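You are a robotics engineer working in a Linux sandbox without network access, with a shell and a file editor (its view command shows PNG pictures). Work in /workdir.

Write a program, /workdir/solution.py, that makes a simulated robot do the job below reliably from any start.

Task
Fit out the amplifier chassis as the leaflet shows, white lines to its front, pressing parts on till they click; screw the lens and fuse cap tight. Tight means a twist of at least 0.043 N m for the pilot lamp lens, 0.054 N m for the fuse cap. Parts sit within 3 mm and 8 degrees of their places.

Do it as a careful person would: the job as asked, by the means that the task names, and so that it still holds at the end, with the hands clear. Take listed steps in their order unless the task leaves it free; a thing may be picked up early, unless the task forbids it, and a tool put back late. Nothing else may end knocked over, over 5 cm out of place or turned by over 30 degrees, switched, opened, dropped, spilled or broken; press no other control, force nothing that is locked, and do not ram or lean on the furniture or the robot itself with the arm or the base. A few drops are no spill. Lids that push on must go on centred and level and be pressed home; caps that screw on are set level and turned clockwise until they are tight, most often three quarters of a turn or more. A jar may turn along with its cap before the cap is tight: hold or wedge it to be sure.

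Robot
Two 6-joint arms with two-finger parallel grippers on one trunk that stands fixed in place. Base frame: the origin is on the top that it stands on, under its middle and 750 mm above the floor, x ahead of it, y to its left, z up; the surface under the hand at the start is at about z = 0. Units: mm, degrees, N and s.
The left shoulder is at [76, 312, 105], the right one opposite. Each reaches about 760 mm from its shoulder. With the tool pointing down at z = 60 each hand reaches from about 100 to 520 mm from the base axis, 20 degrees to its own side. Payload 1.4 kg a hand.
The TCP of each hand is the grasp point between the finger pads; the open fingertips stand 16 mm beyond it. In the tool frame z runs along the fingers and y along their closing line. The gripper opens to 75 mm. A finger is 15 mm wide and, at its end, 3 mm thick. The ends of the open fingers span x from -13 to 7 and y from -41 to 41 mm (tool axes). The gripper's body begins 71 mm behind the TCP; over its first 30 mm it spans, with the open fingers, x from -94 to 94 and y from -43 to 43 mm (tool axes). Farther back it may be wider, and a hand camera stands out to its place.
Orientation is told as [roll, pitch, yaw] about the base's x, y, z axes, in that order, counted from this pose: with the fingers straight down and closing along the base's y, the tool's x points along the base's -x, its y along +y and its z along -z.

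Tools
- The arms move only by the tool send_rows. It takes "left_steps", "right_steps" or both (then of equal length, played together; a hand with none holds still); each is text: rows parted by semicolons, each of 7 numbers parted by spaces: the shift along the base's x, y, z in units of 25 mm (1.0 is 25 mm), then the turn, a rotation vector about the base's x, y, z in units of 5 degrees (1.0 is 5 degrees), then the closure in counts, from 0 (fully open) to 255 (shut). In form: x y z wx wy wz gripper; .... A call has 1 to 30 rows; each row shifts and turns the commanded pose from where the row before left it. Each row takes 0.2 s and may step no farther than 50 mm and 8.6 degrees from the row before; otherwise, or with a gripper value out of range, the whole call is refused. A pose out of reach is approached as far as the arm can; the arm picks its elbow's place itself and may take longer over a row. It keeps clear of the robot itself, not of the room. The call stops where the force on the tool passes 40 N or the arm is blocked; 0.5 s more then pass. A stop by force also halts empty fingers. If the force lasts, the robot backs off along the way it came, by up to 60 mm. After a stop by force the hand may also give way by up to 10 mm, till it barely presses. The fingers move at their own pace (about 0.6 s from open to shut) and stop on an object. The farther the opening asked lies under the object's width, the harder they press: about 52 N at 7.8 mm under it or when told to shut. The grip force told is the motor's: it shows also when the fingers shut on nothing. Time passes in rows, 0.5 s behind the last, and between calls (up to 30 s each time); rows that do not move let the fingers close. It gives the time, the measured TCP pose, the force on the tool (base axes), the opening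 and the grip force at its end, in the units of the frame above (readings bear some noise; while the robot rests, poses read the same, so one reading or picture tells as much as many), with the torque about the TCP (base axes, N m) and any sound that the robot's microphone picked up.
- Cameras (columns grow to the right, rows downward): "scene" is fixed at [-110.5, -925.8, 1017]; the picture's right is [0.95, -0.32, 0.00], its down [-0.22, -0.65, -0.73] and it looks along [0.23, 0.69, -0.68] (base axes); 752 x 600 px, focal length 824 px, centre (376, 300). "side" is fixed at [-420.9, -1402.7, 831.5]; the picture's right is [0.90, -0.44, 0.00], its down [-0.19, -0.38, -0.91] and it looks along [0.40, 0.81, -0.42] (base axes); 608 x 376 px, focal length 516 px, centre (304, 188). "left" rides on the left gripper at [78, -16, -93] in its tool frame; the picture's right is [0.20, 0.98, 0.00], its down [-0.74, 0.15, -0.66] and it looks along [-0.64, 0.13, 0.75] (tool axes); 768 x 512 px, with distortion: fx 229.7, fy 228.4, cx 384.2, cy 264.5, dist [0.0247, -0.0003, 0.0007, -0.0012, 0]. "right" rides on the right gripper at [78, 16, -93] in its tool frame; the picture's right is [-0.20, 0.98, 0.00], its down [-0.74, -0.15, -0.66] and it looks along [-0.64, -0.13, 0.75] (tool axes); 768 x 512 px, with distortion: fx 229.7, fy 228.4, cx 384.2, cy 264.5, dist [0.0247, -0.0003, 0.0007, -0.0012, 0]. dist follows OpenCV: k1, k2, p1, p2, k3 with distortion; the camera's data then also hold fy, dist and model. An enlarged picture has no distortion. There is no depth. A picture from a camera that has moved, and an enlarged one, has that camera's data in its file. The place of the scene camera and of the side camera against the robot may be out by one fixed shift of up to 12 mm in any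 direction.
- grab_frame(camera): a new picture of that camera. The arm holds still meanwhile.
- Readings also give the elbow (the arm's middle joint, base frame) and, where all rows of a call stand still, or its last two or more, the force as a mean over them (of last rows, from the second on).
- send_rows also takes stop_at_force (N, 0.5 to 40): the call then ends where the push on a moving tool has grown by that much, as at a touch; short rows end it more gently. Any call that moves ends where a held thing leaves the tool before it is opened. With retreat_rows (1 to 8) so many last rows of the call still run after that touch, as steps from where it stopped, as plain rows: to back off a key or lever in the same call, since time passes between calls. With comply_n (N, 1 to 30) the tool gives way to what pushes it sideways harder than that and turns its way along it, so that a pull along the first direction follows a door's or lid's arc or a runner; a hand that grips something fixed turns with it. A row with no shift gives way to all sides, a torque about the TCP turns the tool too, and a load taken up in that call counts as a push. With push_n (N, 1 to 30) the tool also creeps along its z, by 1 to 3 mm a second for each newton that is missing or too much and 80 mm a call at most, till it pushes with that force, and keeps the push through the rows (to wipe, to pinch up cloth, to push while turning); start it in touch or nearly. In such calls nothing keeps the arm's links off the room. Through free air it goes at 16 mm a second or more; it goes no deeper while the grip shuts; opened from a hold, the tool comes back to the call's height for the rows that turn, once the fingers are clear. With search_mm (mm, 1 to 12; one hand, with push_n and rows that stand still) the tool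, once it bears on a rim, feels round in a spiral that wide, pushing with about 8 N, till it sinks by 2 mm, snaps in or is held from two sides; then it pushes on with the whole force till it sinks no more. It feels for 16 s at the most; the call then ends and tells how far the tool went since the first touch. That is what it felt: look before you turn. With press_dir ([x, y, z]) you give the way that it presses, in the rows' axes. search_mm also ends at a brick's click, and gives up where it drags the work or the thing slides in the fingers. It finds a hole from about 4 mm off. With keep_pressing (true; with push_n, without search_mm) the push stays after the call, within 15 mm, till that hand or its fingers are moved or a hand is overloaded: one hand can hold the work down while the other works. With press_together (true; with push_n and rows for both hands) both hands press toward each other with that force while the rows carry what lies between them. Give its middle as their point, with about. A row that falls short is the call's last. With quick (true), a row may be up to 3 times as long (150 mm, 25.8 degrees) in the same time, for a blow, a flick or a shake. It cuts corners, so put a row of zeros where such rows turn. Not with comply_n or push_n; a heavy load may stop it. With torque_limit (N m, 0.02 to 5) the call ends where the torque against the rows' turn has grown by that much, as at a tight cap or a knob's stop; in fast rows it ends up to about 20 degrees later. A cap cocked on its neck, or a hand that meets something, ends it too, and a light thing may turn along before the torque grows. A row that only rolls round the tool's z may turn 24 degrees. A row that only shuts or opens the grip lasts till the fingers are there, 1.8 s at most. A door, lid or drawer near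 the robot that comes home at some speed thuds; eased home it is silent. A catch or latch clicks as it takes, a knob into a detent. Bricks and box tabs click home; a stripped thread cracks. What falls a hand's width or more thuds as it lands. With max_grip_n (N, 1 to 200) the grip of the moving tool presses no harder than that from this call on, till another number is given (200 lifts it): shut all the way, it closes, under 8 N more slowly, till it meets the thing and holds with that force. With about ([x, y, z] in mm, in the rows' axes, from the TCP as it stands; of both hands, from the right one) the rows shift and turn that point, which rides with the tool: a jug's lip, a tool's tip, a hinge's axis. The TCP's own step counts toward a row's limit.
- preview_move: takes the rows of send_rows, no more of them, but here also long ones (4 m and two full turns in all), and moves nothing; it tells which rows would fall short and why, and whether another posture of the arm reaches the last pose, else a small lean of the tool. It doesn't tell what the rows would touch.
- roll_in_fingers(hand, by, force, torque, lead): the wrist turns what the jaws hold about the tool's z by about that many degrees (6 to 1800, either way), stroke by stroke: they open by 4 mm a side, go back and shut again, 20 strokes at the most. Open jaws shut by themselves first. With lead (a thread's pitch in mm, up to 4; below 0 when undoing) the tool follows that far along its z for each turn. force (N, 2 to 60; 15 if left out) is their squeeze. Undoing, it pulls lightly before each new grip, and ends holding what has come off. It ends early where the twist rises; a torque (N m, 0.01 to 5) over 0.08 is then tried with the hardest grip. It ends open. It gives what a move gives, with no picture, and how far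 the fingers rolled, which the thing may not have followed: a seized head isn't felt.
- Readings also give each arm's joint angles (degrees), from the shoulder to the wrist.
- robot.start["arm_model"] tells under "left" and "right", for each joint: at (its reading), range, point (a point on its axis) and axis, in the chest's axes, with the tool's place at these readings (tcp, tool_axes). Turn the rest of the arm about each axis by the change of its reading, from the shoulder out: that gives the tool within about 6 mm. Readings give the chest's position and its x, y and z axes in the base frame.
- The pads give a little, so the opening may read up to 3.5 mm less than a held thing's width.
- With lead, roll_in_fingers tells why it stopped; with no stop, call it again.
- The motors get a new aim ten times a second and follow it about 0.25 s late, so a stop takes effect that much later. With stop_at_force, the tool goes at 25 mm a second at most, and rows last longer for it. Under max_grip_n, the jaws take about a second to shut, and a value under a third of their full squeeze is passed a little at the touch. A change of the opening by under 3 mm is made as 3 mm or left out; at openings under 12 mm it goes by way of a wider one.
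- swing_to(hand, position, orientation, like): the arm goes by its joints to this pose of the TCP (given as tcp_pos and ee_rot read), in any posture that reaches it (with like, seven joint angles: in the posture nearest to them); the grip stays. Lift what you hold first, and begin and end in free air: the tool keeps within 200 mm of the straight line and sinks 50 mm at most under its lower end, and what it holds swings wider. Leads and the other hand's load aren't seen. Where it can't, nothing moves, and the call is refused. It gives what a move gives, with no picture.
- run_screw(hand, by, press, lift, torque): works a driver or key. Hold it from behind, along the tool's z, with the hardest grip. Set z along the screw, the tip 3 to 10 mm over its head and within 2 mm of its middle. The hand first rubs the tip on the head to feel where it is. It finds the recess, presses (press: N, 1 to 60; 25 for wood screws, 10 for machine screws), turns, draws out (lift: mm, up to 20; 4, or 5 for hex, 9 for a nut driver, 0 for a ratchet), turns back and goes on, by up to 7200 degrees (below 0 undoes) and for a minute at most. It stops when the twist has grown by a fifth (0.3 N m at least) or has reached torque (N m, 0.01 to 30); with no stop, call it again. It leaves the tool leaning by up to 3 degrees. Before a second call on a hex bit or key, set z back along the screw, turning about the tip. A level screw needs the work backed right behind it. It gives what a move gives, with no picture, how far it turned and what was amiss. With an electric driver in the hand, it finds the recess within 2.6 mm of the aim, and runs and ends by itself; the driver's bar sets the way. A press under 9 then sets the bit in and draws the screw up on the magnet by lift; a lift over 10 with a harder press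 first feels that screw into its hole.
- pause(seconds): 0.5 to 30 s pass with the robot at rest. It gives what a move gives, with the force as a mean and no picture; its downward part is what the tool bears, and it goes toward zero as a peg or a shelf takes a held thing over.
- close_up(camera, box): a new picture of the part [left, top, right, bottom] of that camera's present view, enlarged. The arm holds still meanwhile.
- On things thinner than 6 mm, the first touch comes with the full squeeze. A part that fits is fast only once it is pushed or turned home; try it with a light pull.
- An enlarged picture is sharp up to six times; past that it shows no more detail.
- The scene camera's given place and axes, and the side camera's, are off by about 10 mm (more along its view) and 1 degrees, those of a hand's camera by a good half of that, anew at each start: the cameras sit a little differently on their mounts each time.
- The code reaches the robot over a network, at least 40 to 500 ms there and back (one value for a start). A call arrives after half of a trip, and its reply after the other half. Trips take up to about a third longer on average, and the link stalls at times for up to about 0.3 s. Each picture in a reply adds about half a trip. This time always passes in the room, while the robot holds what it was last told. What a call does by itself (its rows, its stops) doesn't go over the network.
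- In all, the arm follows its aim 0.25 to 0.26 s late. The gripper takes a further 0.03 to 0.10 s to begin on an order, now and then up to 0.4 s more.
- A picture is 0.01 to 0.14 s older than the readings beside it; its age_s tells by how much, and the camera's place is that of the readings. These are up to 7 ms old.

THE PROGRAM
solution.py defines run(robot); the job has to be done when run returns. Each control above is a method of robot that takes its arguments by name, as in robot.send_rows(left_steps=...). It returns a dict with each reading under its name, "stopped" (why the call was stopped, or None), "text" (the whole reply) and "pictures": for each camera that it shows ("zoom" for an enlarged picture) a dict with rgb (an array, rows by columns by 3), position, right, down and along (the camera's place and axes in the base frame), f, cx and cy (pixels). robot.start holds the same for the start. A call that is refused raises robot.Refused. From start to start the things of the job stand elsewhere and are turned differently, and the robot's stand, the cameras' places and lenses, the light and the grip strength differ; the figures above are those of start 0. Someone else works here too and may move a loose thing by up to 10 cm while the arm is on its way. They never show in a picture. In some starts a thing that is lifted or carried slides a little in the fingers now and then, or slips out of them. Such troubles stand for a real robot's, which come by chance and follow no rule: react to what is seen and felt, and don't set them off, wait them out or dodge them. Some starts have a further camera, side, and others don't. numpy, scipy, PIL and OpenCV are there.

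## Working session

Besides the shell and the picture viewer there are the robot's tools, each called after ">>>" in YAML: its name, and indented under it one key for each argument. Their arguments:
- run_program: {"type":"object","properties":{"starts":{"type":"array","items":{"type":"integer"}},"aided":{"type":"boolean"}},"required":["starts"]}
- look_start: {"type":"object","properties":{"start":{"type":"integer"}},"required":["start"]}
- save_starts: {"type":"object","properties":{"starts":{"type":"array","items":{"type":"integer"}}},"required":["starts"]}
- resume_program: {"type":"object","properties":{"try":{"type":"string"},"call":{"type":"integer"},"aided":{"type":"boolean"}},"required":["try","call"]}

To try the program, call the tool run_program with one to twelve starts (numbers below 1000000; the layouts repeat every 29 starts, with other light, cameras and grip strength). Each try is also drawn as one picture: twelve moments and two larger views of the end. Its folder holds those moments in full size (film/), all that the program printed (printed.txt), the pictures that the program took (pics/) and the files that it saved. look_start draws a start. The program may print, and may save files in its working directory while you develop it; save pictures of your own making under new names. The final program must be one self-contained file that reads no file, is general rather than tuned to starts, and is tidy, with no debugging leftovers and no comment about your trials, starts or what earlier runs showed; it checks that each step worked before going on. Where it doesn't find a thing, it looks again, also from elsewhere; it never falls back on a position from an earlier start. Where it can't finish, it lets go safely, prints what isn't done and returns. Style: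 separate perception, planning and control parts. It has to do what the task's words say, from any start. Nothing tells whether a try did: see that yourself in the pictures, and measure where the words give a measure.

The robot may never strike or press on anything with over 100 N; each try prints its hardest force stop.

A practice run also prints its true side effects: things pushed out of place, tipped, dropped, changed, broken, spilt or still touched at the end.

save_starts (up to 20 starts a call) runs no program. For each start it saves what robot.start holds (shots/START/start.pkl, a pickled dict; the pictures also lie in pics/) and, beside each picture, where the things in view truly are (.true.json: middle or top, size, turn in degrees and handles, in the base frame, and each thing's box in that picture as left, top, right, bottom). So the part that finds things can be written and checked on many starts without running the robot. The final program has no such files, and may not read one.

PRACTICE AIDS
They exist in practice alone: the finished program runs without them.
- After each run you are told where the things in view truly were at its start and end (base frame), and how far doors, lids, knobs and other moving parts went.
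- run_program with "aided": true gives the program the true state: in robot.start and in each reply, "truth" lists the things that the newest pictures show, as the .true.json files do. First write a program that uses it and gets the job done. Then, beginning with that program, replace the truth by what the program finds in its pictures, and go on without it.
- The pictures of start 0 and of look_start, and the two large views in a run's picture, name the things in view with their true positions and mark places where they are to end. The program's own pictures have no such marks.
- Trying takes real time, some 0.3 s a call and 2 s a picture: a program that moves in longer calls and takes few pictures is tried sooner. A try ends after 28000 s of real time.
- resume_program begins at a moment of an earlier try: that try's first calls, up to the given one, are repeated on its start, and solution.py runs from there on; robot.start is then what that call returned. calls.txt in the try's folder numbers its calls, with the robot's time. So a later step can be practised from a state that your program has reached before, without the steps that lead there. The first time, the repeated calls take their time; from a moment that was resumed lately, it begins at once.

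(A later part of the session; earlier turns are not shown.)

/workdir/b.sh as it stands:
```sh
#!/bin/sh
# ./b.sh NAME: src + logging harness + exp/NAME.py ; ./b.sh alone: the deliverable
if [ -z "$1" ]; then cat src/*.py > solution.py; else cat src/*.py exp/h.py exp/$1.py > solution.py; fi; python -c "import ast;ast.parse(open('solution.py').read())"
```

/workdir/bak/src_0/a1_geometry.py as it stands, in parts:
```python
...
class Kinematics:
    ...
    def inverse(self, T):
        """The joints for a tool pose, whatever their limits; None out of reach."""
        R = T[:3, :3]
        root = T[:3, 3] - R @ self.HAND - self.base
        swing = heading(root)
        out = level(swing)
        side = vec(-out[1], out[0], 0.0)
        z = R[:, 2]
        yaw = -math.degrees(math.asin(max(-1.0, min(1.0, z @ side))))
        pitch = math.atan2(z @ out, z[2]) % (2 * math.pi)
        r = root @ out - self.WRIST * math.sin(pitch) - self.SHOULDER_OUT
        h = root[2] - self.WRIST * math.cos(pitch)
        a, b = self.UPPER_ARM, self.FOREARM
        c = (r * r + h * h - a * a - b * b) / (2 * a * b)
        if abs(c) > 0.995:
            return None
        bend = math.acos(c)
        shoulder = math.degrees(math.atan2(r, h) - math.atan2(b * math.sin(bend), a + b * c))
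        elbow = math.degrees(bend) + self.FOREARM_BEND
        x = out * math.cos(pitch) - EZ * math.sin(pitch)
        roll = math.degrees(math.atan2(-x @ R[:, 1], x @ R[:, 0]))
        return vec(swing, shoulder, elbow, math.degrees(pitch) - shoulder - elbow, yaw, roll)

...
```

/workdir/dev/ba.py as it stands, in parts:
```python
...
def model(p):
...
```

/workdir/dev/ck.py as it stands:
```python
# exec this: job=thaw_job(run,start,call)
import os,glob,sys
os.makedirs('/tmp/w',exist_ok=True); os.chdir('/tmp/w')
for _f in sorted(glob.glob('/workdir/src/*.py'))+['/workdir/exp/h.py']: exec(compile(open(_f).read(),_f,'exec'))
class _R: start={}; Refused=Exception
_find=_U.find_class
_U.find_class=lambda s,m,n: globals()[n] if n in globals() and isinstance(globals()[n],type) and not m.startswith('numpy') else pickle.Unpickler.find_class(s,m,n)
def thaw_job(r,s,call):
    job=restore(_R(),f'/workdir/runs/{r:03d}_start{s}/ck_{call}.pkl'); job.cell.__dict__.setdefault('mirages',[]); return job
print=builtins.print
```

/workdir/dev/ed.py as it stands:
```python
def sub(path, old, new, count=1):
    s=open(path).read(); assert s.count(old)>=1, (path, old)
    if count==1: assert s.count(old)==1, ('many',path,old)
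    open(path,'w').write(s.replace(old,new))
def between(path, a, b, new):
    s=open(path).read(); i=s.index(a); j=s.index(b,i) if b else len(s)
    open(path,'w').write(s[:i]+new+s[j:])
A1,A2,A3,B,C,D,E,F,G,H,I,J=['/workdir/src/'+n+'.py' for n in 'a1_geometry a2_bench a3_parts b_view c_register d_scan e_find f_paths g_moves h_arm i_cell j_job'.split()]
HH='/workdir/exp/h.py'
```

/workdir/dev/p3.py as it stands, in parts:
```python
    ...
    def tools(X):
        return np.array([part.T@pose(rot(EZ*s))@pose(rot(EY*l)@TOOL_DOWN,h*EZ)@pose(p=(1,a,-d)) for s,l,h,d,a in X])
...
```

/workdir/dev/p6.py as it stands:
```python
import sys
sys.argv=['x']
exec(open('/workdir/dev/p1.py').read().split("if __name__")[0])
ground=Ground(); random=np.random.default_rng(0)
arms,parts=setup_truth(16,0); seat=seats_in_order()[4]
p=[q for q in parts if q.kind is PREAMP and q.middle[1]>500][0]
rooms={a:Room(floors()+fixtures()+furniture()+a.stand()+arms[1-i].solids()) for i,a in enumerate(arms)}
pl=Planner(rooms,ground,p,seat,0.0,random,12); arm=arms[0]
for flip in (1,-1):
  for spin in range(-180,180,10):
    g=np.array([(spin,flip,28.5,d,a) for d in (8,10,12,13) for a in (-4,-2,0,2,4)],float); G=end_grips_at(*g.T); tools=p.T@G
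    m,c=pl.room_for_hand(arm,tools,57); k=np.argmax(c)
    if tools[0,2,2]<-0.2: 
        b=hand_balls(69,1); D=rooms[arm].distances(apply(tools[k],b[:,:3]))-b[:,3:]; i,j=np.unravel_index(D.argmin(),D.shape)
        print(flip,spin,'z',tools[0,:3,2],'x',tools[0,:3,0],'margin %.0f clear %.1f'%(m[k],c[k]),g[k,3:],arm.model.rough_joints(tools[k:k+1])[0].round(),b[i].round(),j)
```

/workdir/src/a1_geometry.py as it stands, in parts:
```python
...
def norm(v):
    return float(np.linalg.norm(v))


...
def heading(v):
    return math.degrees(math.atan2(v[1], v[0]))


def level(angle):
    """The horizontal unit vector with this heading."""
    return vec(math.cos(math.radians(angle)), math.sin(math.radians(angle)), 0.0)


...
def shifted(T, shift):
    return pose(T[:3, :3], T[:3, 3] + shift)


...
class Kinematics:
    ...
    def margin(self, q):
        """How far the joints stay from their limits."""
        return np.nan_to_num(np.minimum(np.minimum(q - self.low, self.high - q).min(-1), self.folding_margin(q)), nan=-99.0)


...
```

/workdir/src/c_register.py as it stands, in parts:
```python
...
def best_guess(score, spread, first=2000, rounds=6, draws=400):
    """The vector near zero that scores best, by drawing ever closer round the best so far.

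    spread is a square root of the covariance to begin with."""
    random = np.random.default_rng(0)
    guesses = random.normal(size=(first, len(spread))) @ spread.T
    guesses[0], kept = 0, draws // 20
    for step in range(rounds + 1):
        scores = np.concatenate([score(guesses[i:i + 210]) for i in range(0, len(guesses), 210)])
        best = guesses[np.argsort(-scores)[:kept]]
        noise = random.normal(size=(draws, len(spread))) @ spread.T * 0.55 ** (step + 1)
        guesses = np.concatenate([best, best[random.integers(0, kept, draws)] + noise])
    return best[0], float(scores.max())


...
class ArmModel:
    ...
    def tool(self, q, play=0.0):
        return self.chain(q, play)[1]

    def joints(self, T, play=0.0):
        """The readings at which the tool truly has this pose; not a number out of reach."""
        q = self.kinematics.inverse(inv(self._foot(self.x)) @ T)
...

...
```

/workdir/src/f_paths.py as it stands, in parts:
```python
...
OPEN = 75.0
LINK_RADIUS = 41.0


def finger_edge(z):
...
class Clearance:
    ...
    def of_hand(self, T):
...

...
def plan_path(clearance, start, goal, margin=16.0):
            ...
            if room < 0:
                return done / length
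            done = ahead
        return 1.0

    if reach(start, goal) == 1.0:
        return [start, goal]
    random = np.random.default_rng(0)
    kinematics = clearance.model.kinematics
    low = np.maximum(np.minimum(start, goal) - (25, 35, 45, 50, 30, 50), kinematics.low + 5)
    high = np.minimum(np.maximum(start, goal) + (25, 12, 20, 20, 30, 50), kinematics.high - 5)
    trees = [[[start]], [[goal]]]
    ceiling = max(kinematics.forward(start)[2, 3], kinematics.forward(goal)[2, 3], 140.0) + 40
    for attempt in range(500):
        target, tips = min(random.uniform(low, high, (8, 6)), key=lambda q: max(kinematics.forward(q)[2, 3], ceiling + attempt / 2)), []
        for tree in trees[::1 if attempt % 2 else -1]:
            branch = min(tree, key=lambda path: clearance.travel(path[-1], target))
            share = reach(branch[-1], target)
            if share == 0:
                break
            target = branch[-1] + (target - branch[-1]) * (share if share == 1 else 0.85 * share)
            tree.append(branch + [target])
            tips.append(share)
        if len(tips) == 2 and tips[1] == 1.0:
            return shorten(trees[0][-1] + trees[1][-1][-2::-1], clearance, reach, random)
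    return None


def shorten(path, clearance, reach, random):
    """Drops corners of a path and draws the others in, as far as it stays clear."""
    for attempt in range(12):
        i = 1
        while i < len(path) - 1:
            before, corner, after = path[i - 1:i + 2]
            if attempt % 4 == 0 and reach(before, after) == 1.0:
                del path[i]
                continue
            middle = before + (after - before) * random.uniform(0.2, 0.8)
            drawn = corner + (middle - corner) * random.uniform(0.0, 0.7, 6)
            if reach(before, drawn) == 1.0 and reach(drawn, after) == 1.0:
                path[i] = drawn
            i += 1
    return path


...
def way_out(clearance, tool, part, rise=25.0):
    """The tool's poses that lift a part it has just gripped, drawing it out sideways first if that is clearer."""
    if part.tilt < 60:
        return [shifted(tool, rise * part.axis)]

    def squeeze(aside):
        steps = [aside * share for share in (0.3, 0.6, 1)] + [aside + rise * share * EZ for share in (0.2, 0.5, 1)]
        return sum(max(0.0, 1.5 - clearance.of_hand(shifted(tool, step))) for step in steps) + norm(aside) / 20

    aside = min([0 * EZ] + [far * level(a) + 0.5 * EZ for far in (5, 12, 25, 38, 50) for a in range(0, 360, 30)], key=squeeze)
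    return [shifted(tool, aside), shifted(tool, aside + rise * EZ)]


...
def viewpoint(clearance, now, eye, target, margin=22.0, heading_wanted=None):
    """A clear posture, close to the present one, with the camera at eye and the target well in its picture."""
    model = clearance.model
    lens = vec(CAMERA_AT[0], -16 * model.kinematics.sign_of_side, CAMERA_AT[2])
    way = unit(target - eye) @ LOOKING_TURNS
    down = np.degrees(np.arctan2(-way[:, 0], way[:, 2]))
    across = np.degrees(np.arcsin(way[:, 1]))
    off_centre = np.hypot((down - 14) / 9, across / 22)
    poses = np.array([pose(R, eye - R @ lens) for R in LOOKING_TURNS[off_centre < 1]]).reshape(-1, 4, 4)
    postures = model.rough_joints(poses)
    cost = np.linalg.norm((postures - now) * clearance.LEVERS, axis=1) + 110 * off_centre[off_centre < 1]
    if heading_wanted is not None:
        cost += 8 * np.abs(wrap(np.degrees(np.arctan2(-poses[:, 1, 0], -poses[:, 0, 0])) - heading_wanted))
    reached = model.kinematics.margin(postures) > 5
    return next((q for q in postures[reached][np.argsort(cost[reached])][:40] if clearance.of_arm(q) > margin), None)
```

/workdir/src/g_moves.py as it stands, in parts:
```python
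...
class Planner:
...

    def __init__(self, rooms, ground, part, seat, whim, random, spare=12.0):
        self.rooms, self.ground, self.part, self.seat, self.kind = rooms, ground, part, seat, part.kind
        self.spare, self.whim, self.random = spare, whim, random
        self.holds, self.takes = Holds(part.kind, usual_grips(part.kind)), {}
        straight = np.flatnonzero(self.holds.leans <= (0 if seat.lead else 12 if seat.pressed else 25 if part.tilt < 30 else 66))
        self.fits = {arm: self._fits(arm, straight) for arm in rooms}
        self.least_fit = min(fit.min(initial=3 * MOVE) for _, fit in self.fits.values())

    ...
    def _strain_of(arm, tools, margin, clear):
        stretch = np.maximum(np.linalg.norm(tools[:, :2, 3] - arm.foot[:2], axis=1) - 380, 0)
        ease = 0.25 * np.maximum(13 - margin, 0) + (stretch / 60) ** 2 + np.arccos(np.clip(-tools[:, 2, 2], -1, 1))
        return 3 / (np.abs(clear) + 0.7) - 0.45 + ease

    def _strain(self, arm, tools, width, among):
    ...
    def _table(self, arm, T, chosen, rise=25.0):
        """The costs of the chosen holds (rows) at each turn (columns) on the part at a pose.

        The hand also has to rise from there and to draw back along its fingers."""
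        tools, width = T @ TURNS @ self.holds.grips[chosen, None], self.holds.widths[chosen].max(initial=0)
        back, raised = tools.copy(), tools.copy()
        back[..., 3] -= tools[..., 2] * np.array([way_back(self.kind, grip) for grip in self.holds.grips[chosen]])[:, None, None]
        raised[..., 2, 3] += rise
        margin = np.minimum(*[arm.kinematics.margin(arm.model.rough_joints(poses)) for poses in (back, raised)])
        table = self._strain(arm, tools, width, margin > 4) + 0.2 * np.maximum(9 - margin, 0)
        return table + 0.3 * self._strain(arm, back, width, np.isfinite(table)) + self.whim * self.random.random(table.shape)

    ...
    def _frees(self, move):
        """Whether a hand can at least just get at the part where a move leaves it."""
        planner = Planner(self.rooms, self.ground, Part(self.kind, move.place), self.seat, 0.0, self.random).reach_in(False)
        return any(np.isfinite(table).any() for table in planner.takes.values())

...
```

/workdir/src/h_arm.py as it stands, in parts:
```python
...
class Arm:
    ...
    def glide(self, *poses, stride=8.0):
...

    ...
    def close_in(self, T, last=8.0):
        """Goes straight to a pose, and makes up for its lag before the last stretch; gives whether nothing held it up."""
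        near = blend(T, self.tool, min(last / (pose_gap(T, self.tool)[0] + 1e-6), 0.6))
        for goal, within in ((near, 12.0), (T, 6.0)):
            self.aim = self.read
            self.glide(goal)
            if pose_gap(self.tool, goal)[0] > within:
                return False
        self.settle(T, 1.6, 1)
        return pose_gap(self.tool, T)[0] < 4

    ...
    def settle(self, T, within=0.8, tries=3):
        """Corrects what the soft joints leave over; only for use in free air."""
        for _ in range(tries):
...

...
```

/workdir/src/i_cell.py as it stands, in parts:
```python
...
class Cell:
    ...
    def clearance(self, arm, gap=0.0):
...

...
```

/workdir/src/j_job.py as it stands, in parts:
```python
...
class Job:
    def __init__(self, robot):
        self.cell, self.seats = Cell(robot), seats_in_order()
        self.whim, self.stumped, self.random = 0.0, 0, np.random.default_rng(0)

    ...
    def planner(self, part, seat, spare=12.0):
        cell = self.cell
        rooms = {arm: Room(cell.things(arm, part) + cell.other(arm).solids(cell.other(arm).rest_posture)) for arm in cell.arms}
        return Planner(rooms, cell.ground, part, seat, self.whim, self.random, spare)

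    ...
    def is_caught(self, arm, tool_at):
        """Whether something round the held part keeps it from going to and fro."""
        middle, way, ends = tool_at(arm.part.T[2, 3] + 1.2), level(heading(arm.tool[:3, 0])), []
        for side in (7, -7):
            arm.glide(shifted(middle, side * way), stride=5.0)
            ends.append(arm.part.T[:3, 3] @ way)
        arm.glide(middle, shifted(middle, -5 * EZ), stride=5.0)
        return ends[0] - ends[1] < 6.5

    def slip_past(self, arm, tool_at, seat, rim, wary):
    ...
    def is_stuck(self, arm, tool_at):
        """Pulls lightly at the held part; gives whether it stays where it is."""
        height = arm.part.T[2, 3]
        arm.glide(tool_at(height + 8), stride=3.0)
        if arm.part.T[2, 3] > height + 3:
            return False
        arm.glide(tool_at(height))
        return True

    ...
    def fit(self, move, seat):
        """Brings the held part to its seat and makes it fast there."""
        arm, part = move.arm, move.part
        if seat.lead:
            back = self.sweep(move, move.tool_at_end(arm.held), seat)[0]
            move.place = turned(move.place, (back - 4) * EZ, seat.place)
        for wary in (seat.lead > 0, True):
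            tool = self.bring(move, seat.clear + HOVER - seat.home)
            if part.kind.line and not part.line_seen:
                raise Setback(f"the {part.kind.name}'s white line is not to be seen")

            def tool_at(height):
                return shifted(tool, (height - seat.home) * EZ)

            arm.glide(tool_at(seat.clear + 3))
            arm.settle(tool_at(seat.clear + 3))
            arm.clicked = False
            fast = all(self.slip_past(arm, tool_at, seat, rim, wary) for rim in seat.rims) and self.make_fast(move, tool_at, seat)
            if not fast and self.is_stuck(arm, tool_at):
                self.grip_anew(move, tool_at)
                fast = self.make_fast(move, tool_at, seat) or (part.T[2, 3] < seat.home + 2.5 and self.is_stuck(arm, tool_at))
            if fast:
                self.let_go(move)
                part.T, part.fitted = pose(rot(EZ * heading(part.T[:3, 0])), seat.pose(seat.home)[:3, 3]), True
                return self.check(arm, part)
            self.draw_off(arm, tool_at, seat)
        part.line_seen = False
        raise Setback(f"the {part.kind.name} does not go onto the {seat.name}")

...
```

```bash
cd /workdir && for s in 205 206 207 210 211 213 214 215 217 221 225 226; do echo "== $s"; grep PRINT runs/030_start$s/log.txt | cut -c1-170; done
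```

```text
== 205
 878  1591 PRINT LEFT [] cpu 137 mem 345 real 3770
== 206
 130   206 PRINT power tube: the power tube has left the fingers
 523   887 PRINT shield: a pose is out of the left arm's reach
 528   897 PRINT shield: the left arm finds no clear path
 533   907 PRINT shield: the left arm finds no clear path
 970  1757 PRINT LEFT [] cpu 166 mem 342 real 4296
== 207
 209   354 PRINT rectifier: the rectifier has left the fingers
 928  1680 PRINT LEFT [] cpu 151 mem 324 real 3948
== 210
 781  1634 PRINT red knob: the red knob has left the fingers
 954  1976 PRINT LEFT [] cpu 148 mem 346 real 4735
== 211
 881  1397 PRINT LEFT [] cpu 139 mem 345 real 3522
== 213
1107  2020 PRINT LEFT [] cpu 174 mem 339 real 4566
== 214
 147   241 PRINT rectifier: the rectifier has slid in the fingers
 918  1602 PRINT LEFT [] cpu 149 mem 335 real 3856
== 215
 697  1095 PRINT black knob: the fingers met something on their way to the black knob
 819  1267 PRINT LEFT [] cpu 124 mem 344 real 3380
== 217
 271   500 PRINT preamp tube: the fingers did not close on the preamp tube
 970  1926 PRINT LEFT [] cpu 147 mem 345 real 4469
== 221
 430   783 PRINT shield: the fingers did not close on the shield
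 440   799 PRINT shield: the fingers did not close on the shield
 465   845 PRINT shield: the fingers did not close on the shield
 506   915 PRINT shield: the fingers did not close on the shield
 603  1075 PRINT shield: the fingers did not close on the shield
 603  1075 PRINT Stopped: the shield could not be fitted.
 605  1083 PRINT LEFT ['preamp tube 3', 'fuse holder', 'pilot lamp', 'fuse holder', 'shaft 1', 'shaft 2', 'shaft 3', 'shaft 4', 'shaft 5'] cpu 147 mem 319 real 2261
== 225
 806  1321 PRINT black knob: the black knob has slid in the fingers
 926  1490 PRINT LEFT [] cpu 141 mem 341 real 3825
== 226
 163   232 PRINT power tube: no way is found to take a power tube
 171   251 PRINT power tube: no way is found to take a power tube
 179   268 PRINT power tube: no way is found to take a power tube
 187   286 PRINT power tube: no way is found to take a power tube
 195   304 PRINT power tube: no way is found to take a power tube
 203   323 PRINT Stopped: no way is found to take a power tube.
 204   326 PRINT LEFT ['second power socket', 'rectifier socket', 'capacitor socket', 'preamp socket 1', 'preamp socket 2', 'preamp socket 3', 'preamp tube 1', 'preamp tu
```

```bash
cd /workdir && awk '$1>=505 && $1<=560' runs/030_start206/log.txt | cut -c1-230
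```

```text
 505   849     rub 1.5 foot[-3. 168.3 103.8] t0.9 F[-0.5 0.4 0.2] Mz0.00 gap23.9 g51 aim[-0.7 -0.4 -2.2]
 505   849   slip_past True
 506   852     glide 1 foot[-2.2 166.7 66.2] t0.9 F[0.6 1.9 6.1] Mz-0.05 gap23.9 g51 aim[-0.5 -1.7 -5.9]
 507   859     rub 1.5 foot[-3.5 167.4 60.9] t0.4 F[0.8 -0.8 0.5] Mz0.02 gap23.9 g51 aim[-1.1 -0.2 -1.8]
 507   859   slip_past True
 508   860   press 12 foot[-3.5 168.4 58.7] t0.6 F[0. 1.4 10. ] Mz0.01 gap23.9 g50 aim[-3.2 1.1 -11.9] 
 509   862   press 20 foot[-3.9 168.3 58.2] t0.7 F[-0.4 -0.6 19.4] Mz0.03 gap23.9 g51 aim[-5.8 3.7 -22.8] 
 510   863    > heard: snap
 510   863   press 28 foot[-4.4 167.4 55.8] t0.6 F[0.5 0. 24.7] Mz-0.03 gap23.9 g51 aim[-8.6 7. -29.9] CLICK
 512   866   release foot[-3.3 166.5 58.6] t0.4 F[-0.6 1. -2.1] Mz-0.04 gap23.9 g51 aim[0.4 -1.3 0.9] moved [0. 0.2 -0. ]
 515   868   inplace #77 cam0.2 True like 0.85 shield [ -3. 165. 91.] t0.0 | err [0. 0. 0.] t0
 515   868 SEAT preamp tube 2 shield cpu 104 mem 342 real 1957
 515   868  TAKE left park c41.9 [92.7 -459.7 22.2] t90 lean50 h62 gap26 tool40>50 to [-65. 325. 9.] t0
 517   881    travel off 5.0/0.4 13s [-57.8 47.9 56.6 35.9 15.2 21.4] [-58.1 48.1 57. 35.5 15. 21.4]
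 519   881   again #78 unplaced cam0.0 True moved 2.5 like 0.64 shield [ 90.5 -460. 21. ] t90.0 | err [-1.5 0. -0. ] t90
 523   887   grip moved [0.5 -0.2 0.6] foot[96.2 -491. 21. ] t90.0 F[-0.3 -0.3 0.1] Mz0.00 gap25.1 g51 aim[-0.3 0.8 -0. ]
 523   887 PRINT shield: a pose is out of the left arm's reach
 524   890    get_clear left [-0.8 0.9 33.5]
 526   890   inhand #79 unplaced cam0.0  by [0.7 -0.1 0.7] like 0.60 shield [ 90.7 -459.1 54.9] t90.1 | err [-1.3 0.9 0.9] t90
 527   894    get_clear left [0. -0.1 -0.1]
 528   897    get_clear left [-0. -0. 0.1]
 528   897 PRINT shield: the left arm finds no clear path
 529   900    get_clear left [-0.3 -0.4 -0.8]
 531   900   inhand #80 unplaced cam0.0  by [-0.1 -0.2 0.1] like 0.57 shield [ 90.2 -459.8 54.2] t89.8 | err [-1.8 0.2 0.2] t90
 532   904    get_clear left [-0.7 0.4 -2.1]
 533   907    get_clear left [-0.6 -0.5 1.7]
 533   907 PRINT shield: the left arm finds no clear path
 534   910    get_clear left [-0.1 0.2 0.4]
 536   910   inhand #81 unplaced cam0.0  by [-0.3 -0.3 0.8] like 0.56 shield [ 88.3 -460.1 54.9] t89.7 | err [-0.7 0.9 0.9] t90
 538   926    travel off 1.1/0.9 15s [96.9 -1. 136. 51.6 48.2 -73.4] [96.9 -0.6 136. 51.6 48.7 -73.9]
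 540   926   inhand #82 cam0.6  by [1.4 -0.1 0.7] like 0.88 shield [-64.4 324.9 55.4] t0.9 | err [ 0.6 -0.1 0.4] t1
 541   928     glide 1 foot[-63.8 323.6 9.5] t0.6 F[0.3 -1.2 -0.4] Mz0.03 gap25.1 g51 aim[-0.9 0.8 -0.5]
 542   930     glide 1 foot[-64.1 324.1 9.4] t0.7 F[-0.6 -1.6 2.2] Mz0.03 gap25.1 g51 aim[-0.4 0.3 -4.4]
 543   930     glide 1 foot[-63.7 323.6 9.7] t0.9 F[-0.5 -0.6 -0.7] Mz-0.01 gap25.1 g51 aim[-0.9 0.7 -0.6]
 543   930   touch_down None
 545   933   release foot[-63.7 323.6 9.7] t0.9 F[-0.5 -0.6 -0.7] Mz-0.01 gap25.1 g51 aim[-0.9 0.7 -0.6] moved [-0. -0.3 -0. ]
 547   936    get_clear right [-0.3 -0. 0.6]
 547   936  TAKE left SEAT c5.8 [-63.9 324. 41.2] t1 lean12 h51 gap26 tool11>12 to [-3. 113. 59.5] t0
 550   941   again #83 cam0.4 True moved 1.8 like 0.92 shield [-65.3 324.4 40.1] t0.0 | err [-0.3 0.4 -0.9] t0
 554   947     settle 2.0/0.2 > 2.5/0.6 in 1
 554   947     close_in True 3 [0.3 0.9 2.3] tcp[-64.5 321.3 56.8] F[0.4 -0.9 -1.2] Mz-0.01 gap38.0 g0 aim[0.6 0.4 2.3]
 555   948   grip moved [0.1 0.4 0.5] foot[-65.3 324.4 8.6] t0.0 F[0.2 1.3 0.6] Mz-0.01 gap24.3 g50 aim[0.5 0. 1.8]
 556   950   taken foot[-66.7 322.7 30.7] t0.8 F[-0.4 0. -0.7] Mz-0.01 gap24.3 g51 aim[0.4 0.9 2.9]
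 559   956   inhand #84 cam0.5  by [3.2 -0.9 1. ] like 0.60 shield [ 0.9 113. 156.3] t0.3 | err [-0.1 -0. 0.3] t1
```

```bash
cd /workdir && awk '$1>=680 && $1<=712' runs/030_start215/log.txt | cut -c1-230; echo; awk '$1>=790 && $1<=825' runs/030_start225/log.txt | cut -c1-230; grep -h "stopped in row" runs/030_start*/log.txt | grep -v "torque" | cut -c1-150 | wc -l
```

```text
 681  1073     glide 1 foot[-59. 164.9 65.6] t0.2 F[-0.3 1. 0.9] Mz-0.03 gap17.8 g51 aim[0. 0.1 -0.6]
 681  1073   slip_past True
 682  1075   press 12 foot[-59. 167.8 61.3] t0.8 F[0.5 0.3 9.6] Mz0.02 gap17.8 g51 aim[5.2 12.4 -11.5] 
 683  1076   press 20 foot[-58.9 168.1 60.7] t0.8 F[0.1 0.5 19.1] Mz-0.01 gap17.8 g51 aim[8.3 21.8 -25. ] 
 684  1078    > heard: snap
 684  1078   press 28 foot[-59.1 168.5 59.1] t0.8 F[0.8 1.2 27.2] Mz0.03 gap17.8 g51 aim[11.7 31.1 -33.4] CLICK
 686  1081   release foot[-59. 164.7 61.2] t0.2 F[1.3 0.1 1.5] Mz0.02 gap17.8 g51 aim[-0. 0.4 -0.2] moved [-0.2 0.2 -0.1]
 689  1082   inplace #78 cam0.3 True like 0.84 red knob [-59. 165. 70.] t0.0 l180 | err [ 0. 0. -1.] t0 dl1
 689  1082 SEAT shaft 2 black knob cpu 105 mem 344 real 2957
 689  1082  TAKE left SEAT c14.5 [-26.9 -351.6 18.4] t0 lean12 h22 gap18 tool12>12 to [-59. 117. 61.] t0
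 693  1092   again #79 cam0.0 True moved 1.2 like 0.84 black kno [ -25.8 -351.2 18.7] t0.0 l121
 697  1095     settle 2.0/0.4 > 4.6/0.5 in 1
 697  1095     close_in False 3 [1.3 0.5 4.3] tcp[-29.5 -350.7 27.2] F[0.2 -0.8 0.1] Mz-0.01 gap34.9 g0 aim[0.4 -0.5 4.5]
 697  1095 PRINT black knob: the fingers met something on their way to the black knob
 698  1098    get_clear left [-4.2 0.4 37.3]
 699  1099    get_clear right [-0.4 0.2 -0.4]
 699  1099  TAKE left SEAT c20.5 [-25.8 -351.2 18.7] t0 lean12 h24 gap18 tool12>12 to [-59. 117. 61.] t0
 702  1100   again #80 cam0.1 True moved 0.7 like 0.83 black kno [ -26.5 -351.4 18.8] t0.0 l120
 705  1103     settle 1.4/0.4 > 1.4/0.4 in 0
 706  1104   grip moved [0.7 0.6 1.2] foot[-26.5 -351.4 9.8] t0.0 F[-0.3 0.6 0.5] Mz0.02 gap17.6 g52 aim[0.3 -0.9 -1.1]
 707  1106   taken foot[-26.4 -350.9 37. ] t0.4 F[-1.4 2.4 -0.8] Mz0.01 gap17.6 g51 aim[-0.1 0.1 -2.2]
 710  1114   inhand #81 cam0.3  by [0.9 2.4 1.2] like 0.89 black kno [-55.9 121.2 89.5] t0.5 l-177

 790  1291     glide 1 foot[-64.2 -257.4 9.3] t0.1 F[0. -0.3 -0.2] Mz0.01 gap18.0 g59 aim[-0.9 -2.6 -0.5]
 790  1291   touch_down None
 792  1293   release foot[-64.2 -257.4 9.3] t0.1 F[0. -0.3 -0.2] Mz0.01 gap18.0 g59 aim[-0.9 -2.6 -0.5] moved [-0.2 -0.7 -0.3]
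 793  1295  TAKE left SEAT c12.2 [-64.2 -257.4 18.4] t0 lean12 h22 gap18 tool12>12 to [-59. 69. 61.] t0
 797  1308   again #90 cam0.5 True moved 0.8 like 0.86 black kno [ -64.9 -257.2 18.2] t0.0 l149 | err [ 0.1 -0.2 0.2] t0 dl-1
 801  1312     settle 2.0/0.1 > 2.9/0.3 in 1
 801  1312     close_in True 3 [0.8 0.6 2.7] tcp[-68.5 -257.6 28.5] F[-0.1 -0.8 2.3] Mz-0.01 gap35.0 g0 aim[0.4 -0.4 2.8]
 802  1313    > stopped in row 1 (left hand): the force on the tool passed its limit at 40 N (the readings are from after the stop); the commanded pose is now the measured one
 802  1313   grip moved [-0.4 -1.7 5.1] foot[-64.9 -257.2 9.2] t0.0 F[0.5 1.1 0.2] Mz-0.01 gap18.0 g59 aim[0. 0. 0.]
 803  1314   taken foot[-65. -257.1 27.4] t0.3 F[-0.6 0.3 0. ] Mz0.01 gap18.0 g59 aim[0.3 -0.9 6.8]
 806  1321   inhand #91 cam0.3  by [0.1 2.4 0.8] like 0.73 black kno [-56.5 72. 92.5] t0.6 l-176 | err [ 0.5 1. -0.5] t0 dl-2
 806  1321 PRINT black knob: the black knob has slid in the fingers
 807  1323    get_clear left [-3.9 -1. 8.3]
 809  1323   inhand #92 cam0.4  by [0.1 0.1 -0.1] like 0.78 black kno [-60.3 71.2 100.8] t0.2 l-174 | err [ 0.7 1.2 -0.2] t0 dl0
 812  1328   inhand #93 cam0.6  by [0.3 -1.4 -0.1] like 0.82 black kno [-92.9 276.4 34.6] t0.3 l136 | err [ 1.1 0.4 -0.4] t0 dl1
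 813  1330     glide 1 foot[-94.7 280.8 9. ] t0.1 F[-0.1 0.7 -0.5] Mz0.02 gap18.0 g59 aim[0. -1. -0.]
 814  1331     glide 1 foot[-94.4 281.1 8.4] t0.1 F[0.8 0.1 4.5] Mz0.05 gap18.0 g59 aim[-0.6 -1.1 -3.4]
 815  1332     glide 1 foot[-94.5 281.1 8.6] t0.3 F[1.7 -0.4 2.8] Mz0.02 gap18.0 g59 aim[-0.3 -1.2 -0.4]
 815  1332   touch_down None
 817  1334   release foot[-94.5 281.1 8.6] t0.3 F[1.7 -0.4 2.8] Mz0.02 gap18.0 g59 aim[-0.3 -1.2 -0.4] moved [-0.7 0.3 -1.8]
 819  1337    get_clear right [0.3 0.4 -0. ]
 819  1337  TAKE left SEAT c13.0 [-94.6 281.1 17.6] t0 lean12 h22 gap18 tool12>12 to [-59. 69. 61.] t0
 822  1338   again #94 cam0.2 True moved 1.0 like 0.86 black kno [-94. 280.8 18.4] t0.0 l135 | err [1. 0.8 0.4] t0 dl2
6
```

```bash
cd /workdir && cat > /tmp/e.py <<'EOF'
exec(open('/workdir/dev/ed.py').read())
# shared chance
sub(F,"LINK_RADIUS = 41.0\n","LINK_RADIUS = 41.0\nRANDOM = np.random.default_rng(0)\n")
sub(F,"    random = np.random.default_rng(0)\n    kinematics = clearance","    kinematics = clearance")
sub(F,"min(random.uniform(low, high, (8, 6))","min(RANDOM.uniform(low, high, (8, 6))")
sub(F,"clearance, reach, random)\n    return None","reach)\n    return None")
sub(F,"def shorten(path, clearance, reach, random):","def shorten(path, reach):")
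sub(F,"(after - before) * random.uniform","(after - before) * RANDOM.uniform")
sub(F,"(middle - corner) * random.uniform","(middle - corner) * RANDOM.uniform")
s=open(G).read()
s=s.replace("self.random.","RANDOM.").replace("part, seat, whim, random, spare=12.0)","part, seat, whim, spare=12.0)").replace("self.spare, self.whim, self.random = spare, whim, random","self.spare, self.whim = spare, whim").replace("self.seat, 0.0, self.random)","self.seat, 0.0)")
assert 'self.random' not in s
open(G,'w').write(s)
sub(J,"self.whim, self.stumped, self.random = 0.0, 0, np.random.default_rng(0)","self.whim, self.stumped = 0.0, 0")
sub(J,"self.whim, self.random, spare)","self.whim, spare)")
# way out in reach
sub(F,"""        return sum(max(0.0, 1.5 - clearance.of_hand(shifted(tool, step))) for step in steps) + norm(aside) / 20
""","""        beyond = min(model.kinematics.margin(model.joints(shifted(tool, step))) for step in (aside, steps[-1])) < 0
        return sum(max(0.0, 1.5 - clearance.of_hand(shifted(tool, step))) for step in steps) + norm(aside) / 20 + 100 * beyond
""")
sub(F,"""    if part.tilt < 60:
        return [shifted(tool, rise * part.axis)]
""","""    model = clearance.model
    if part.tilt < 60:
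        return [shifted(tool, rise * part.axis)]
""")
sub(G,"""        ease = 0.25 * np.maximum(13 - margin, 0) + (stretch / 60) ** 2 + np.arccos(np.clip(-tools[:, 2, 2], -1, 1))
        return 3 / (np.abs(clear) + 0.7) - 0.45 + ease
""","""        ease = 0.25 * np.maximum(13 - margin, 0) + (stretch / 60) ** 2 + np.maximum(stretch - 160, 0) / 5
        return 3 / (np.abs(clear) + 0.7) - 0.45 + ease + np.arccos(np.clip(-tools[:, 2, 2], -1, 1))
""")
sub(H,"        self.settle(T, 1.6, 1)\n","        self.settle(T, 1.6, 2)\n")
# caught / stuck
sub(J,'''        """Whether something round the held part keeps it from going to and fro."""
        middle, way, ends = tool_at(arm.part.T[2, 3] + 1.2), level(heading(arm.tool[:3, 0])), []
''','''        """Whether something round the held part keeps it from going to and fro, and it has not climbed out of that."""
        height = arm.part.T[2, 3]
        middle, way, ends = tool_at(height + 1.2), level(heading(arm.tool[:3, 0])), []
''')
sub(J,"        return ends[0] - ends[1] < 6.5\n","        return ends[0] - ends[1] < 6.5 and arm.part.T[2, 3] < height + 2\n")
sub(J,'''        arm.glide(tool_at(height + 8), stride=3.0)
        if arm.part.T[2, 3] > height + 3:
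            return False
''','''        for pull, give in ((8, 3.0), (13, 4.5)):
            arm.glide(tool_at(height + pull), stride=3.0)
            if arm.part.T[2, 3] > height + give:
                return False
''')
sub(J,"            if not fast and self.is_stuck(arm, tool_at):\n","            if not fast and part.T[2, 3] < seat.rims[0] - 1.5 and self.is_stuck(arm, tool_at):\n")
EOF
python /tmp/e.py; grep -n "Planner(" dev/*.py | cut -c1-220; grep -n "def joints" -A16 src/c_register.py; grep -n "def margin" -A8 src/a1_geometry.py
```

```text
dev/p1.py:47:                pl.append(Planner(rooms,ground,p,seat,0.0,random))
dev/p5.py:15:            def pl(spare=12): return [Planner({a:Room(floors()+fixtures()+furniture()+[so for o in parts if o is not p for so in o.solids()]+a.stand()+arms[1-i].solids()) for i,a in enumerate(arms)},ground,p
dev/p6.py:8:pl=Planner(rooms,ground,p,seat,0.0,random,12); arm=arms[0]
239:    def joints(self, T, play=0.0):
240-        """The readings at which the tool truly has this pose; not a number out of reach."""
241-        q = self.kinematics.inverse(inv(self._foot(self.x)) @ T)
242-        return q if np.isnan(q).any() else q - self._errors(q - self.x[self.ZERO], play, self.x)
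243-
244-    def rough_joints(self, poses):
245-        """The readings for many poses at once, leaving out the sag."""
246-        return self.kinematics.inverse(inv(self._foot(self.x)) @ poses) - self.x[self.ZERO]
247-
248-    def on_bench(self, point):
249-        """A point of the robot's base frame in the bench frame."""
250-        return apply(self._foot(self.x), point)
251-
252-    def lens(self, shot):
253-        """The true pose of a picture's lens in the tool frame."""
254-        return self._mount(self.x) @ shot.lens
255-
210:    def margin(self, q):
211-        """How far the joints stay from their limits."""
212-        return np.nan_to_num(np.minimum(np.minimum(q - self.low, self.high - q).min(-1), self.folding_margin(q)), nan=-99.0)
213-
214-
215-def pose_from_reading(position, roll_pitch_yaw):
216-    R = Rotation.from_euler("xyz", roll_pitch_yaw, degrees=True).as_matrix()
217-    return pose(R @ TOOL_DOWN, position)
```

```bash
cd /workdir && sed -i 's/seat,0.0,random))/seat,0.0))/' dev/p1.py && sed -i 's/,0.0,random,12)/,0.0,12)/' dev/p6.py && grep -o "ground,p,.*" dev/p5.py; cat dev/p7.py | head -30
```

```text
ground,p,seat,0.0,random,spare) for p in options]
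exec(open('/workdir/dev/ck.py').read())
job=thaw_job(30,226,157); seat=job.seats[0]; part=job.loose(POWER)[0]
for i in range(6):
    t=time.time(); print(part.middle,round(heading(part.axis)))
    p=job.planner(part,seat); print('   ways',[p._way_to_room(level(heading(part.axis)+a)) for a in (90,-90,0,180)])
    m=job.choose(seat); T=part.T@m.grip
    print('  ',round(m.cost,1),m.stroke and m.stroke[-2],'tip',apply(T,16*EZ),'z',T[:3,2],'y',T[:3,1],m.gap,m.place[:3,3],f'{time.time()-t:.1f}s')
    if m.stroke is None: break
    part.nudged_from.append(part.middle); part.T=m.place
```

```bash
cd /workdir && sed -i 's/seat,0.0,random,spare)/seat,0.0,spare)/' dev/p5.py && (timeout 500 python dev/fake.py 2,12 > /tmp/f1.txt 2>&1 & timeout 500 python dev/fake.py 18,3 > /tmp/f2.txt 2>&1; wait); cut -c1-250 /tmp/f1.txt /tmp/f2.txt
```

```text
layout 2 t 1033 calls 567 pics 168 cpu 109
layout 12 t 931 calls 506 pics 152 cpu 88
layout 18 t 910 calls 487 pics 148 cpu 84
   near (-1.6, 'second power socket', ['take', 'grip', 'grip', 'set_gap'], np.float64(-1.6), array([  3., -18., -11.,   4.]), array([166., 435.,  38.]), array([24., 40.,  2.]), array([ 54.,  42.,  71.,  52.,   4., -74.]))
layout 3 t 1030 calls 567 pics 178 cpu 116
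```

```bash
cd /workdir && rm -rf bak/src_10 && cp -r src bak/src_10 && ./b.sh x3
```

```text
(no output)
```

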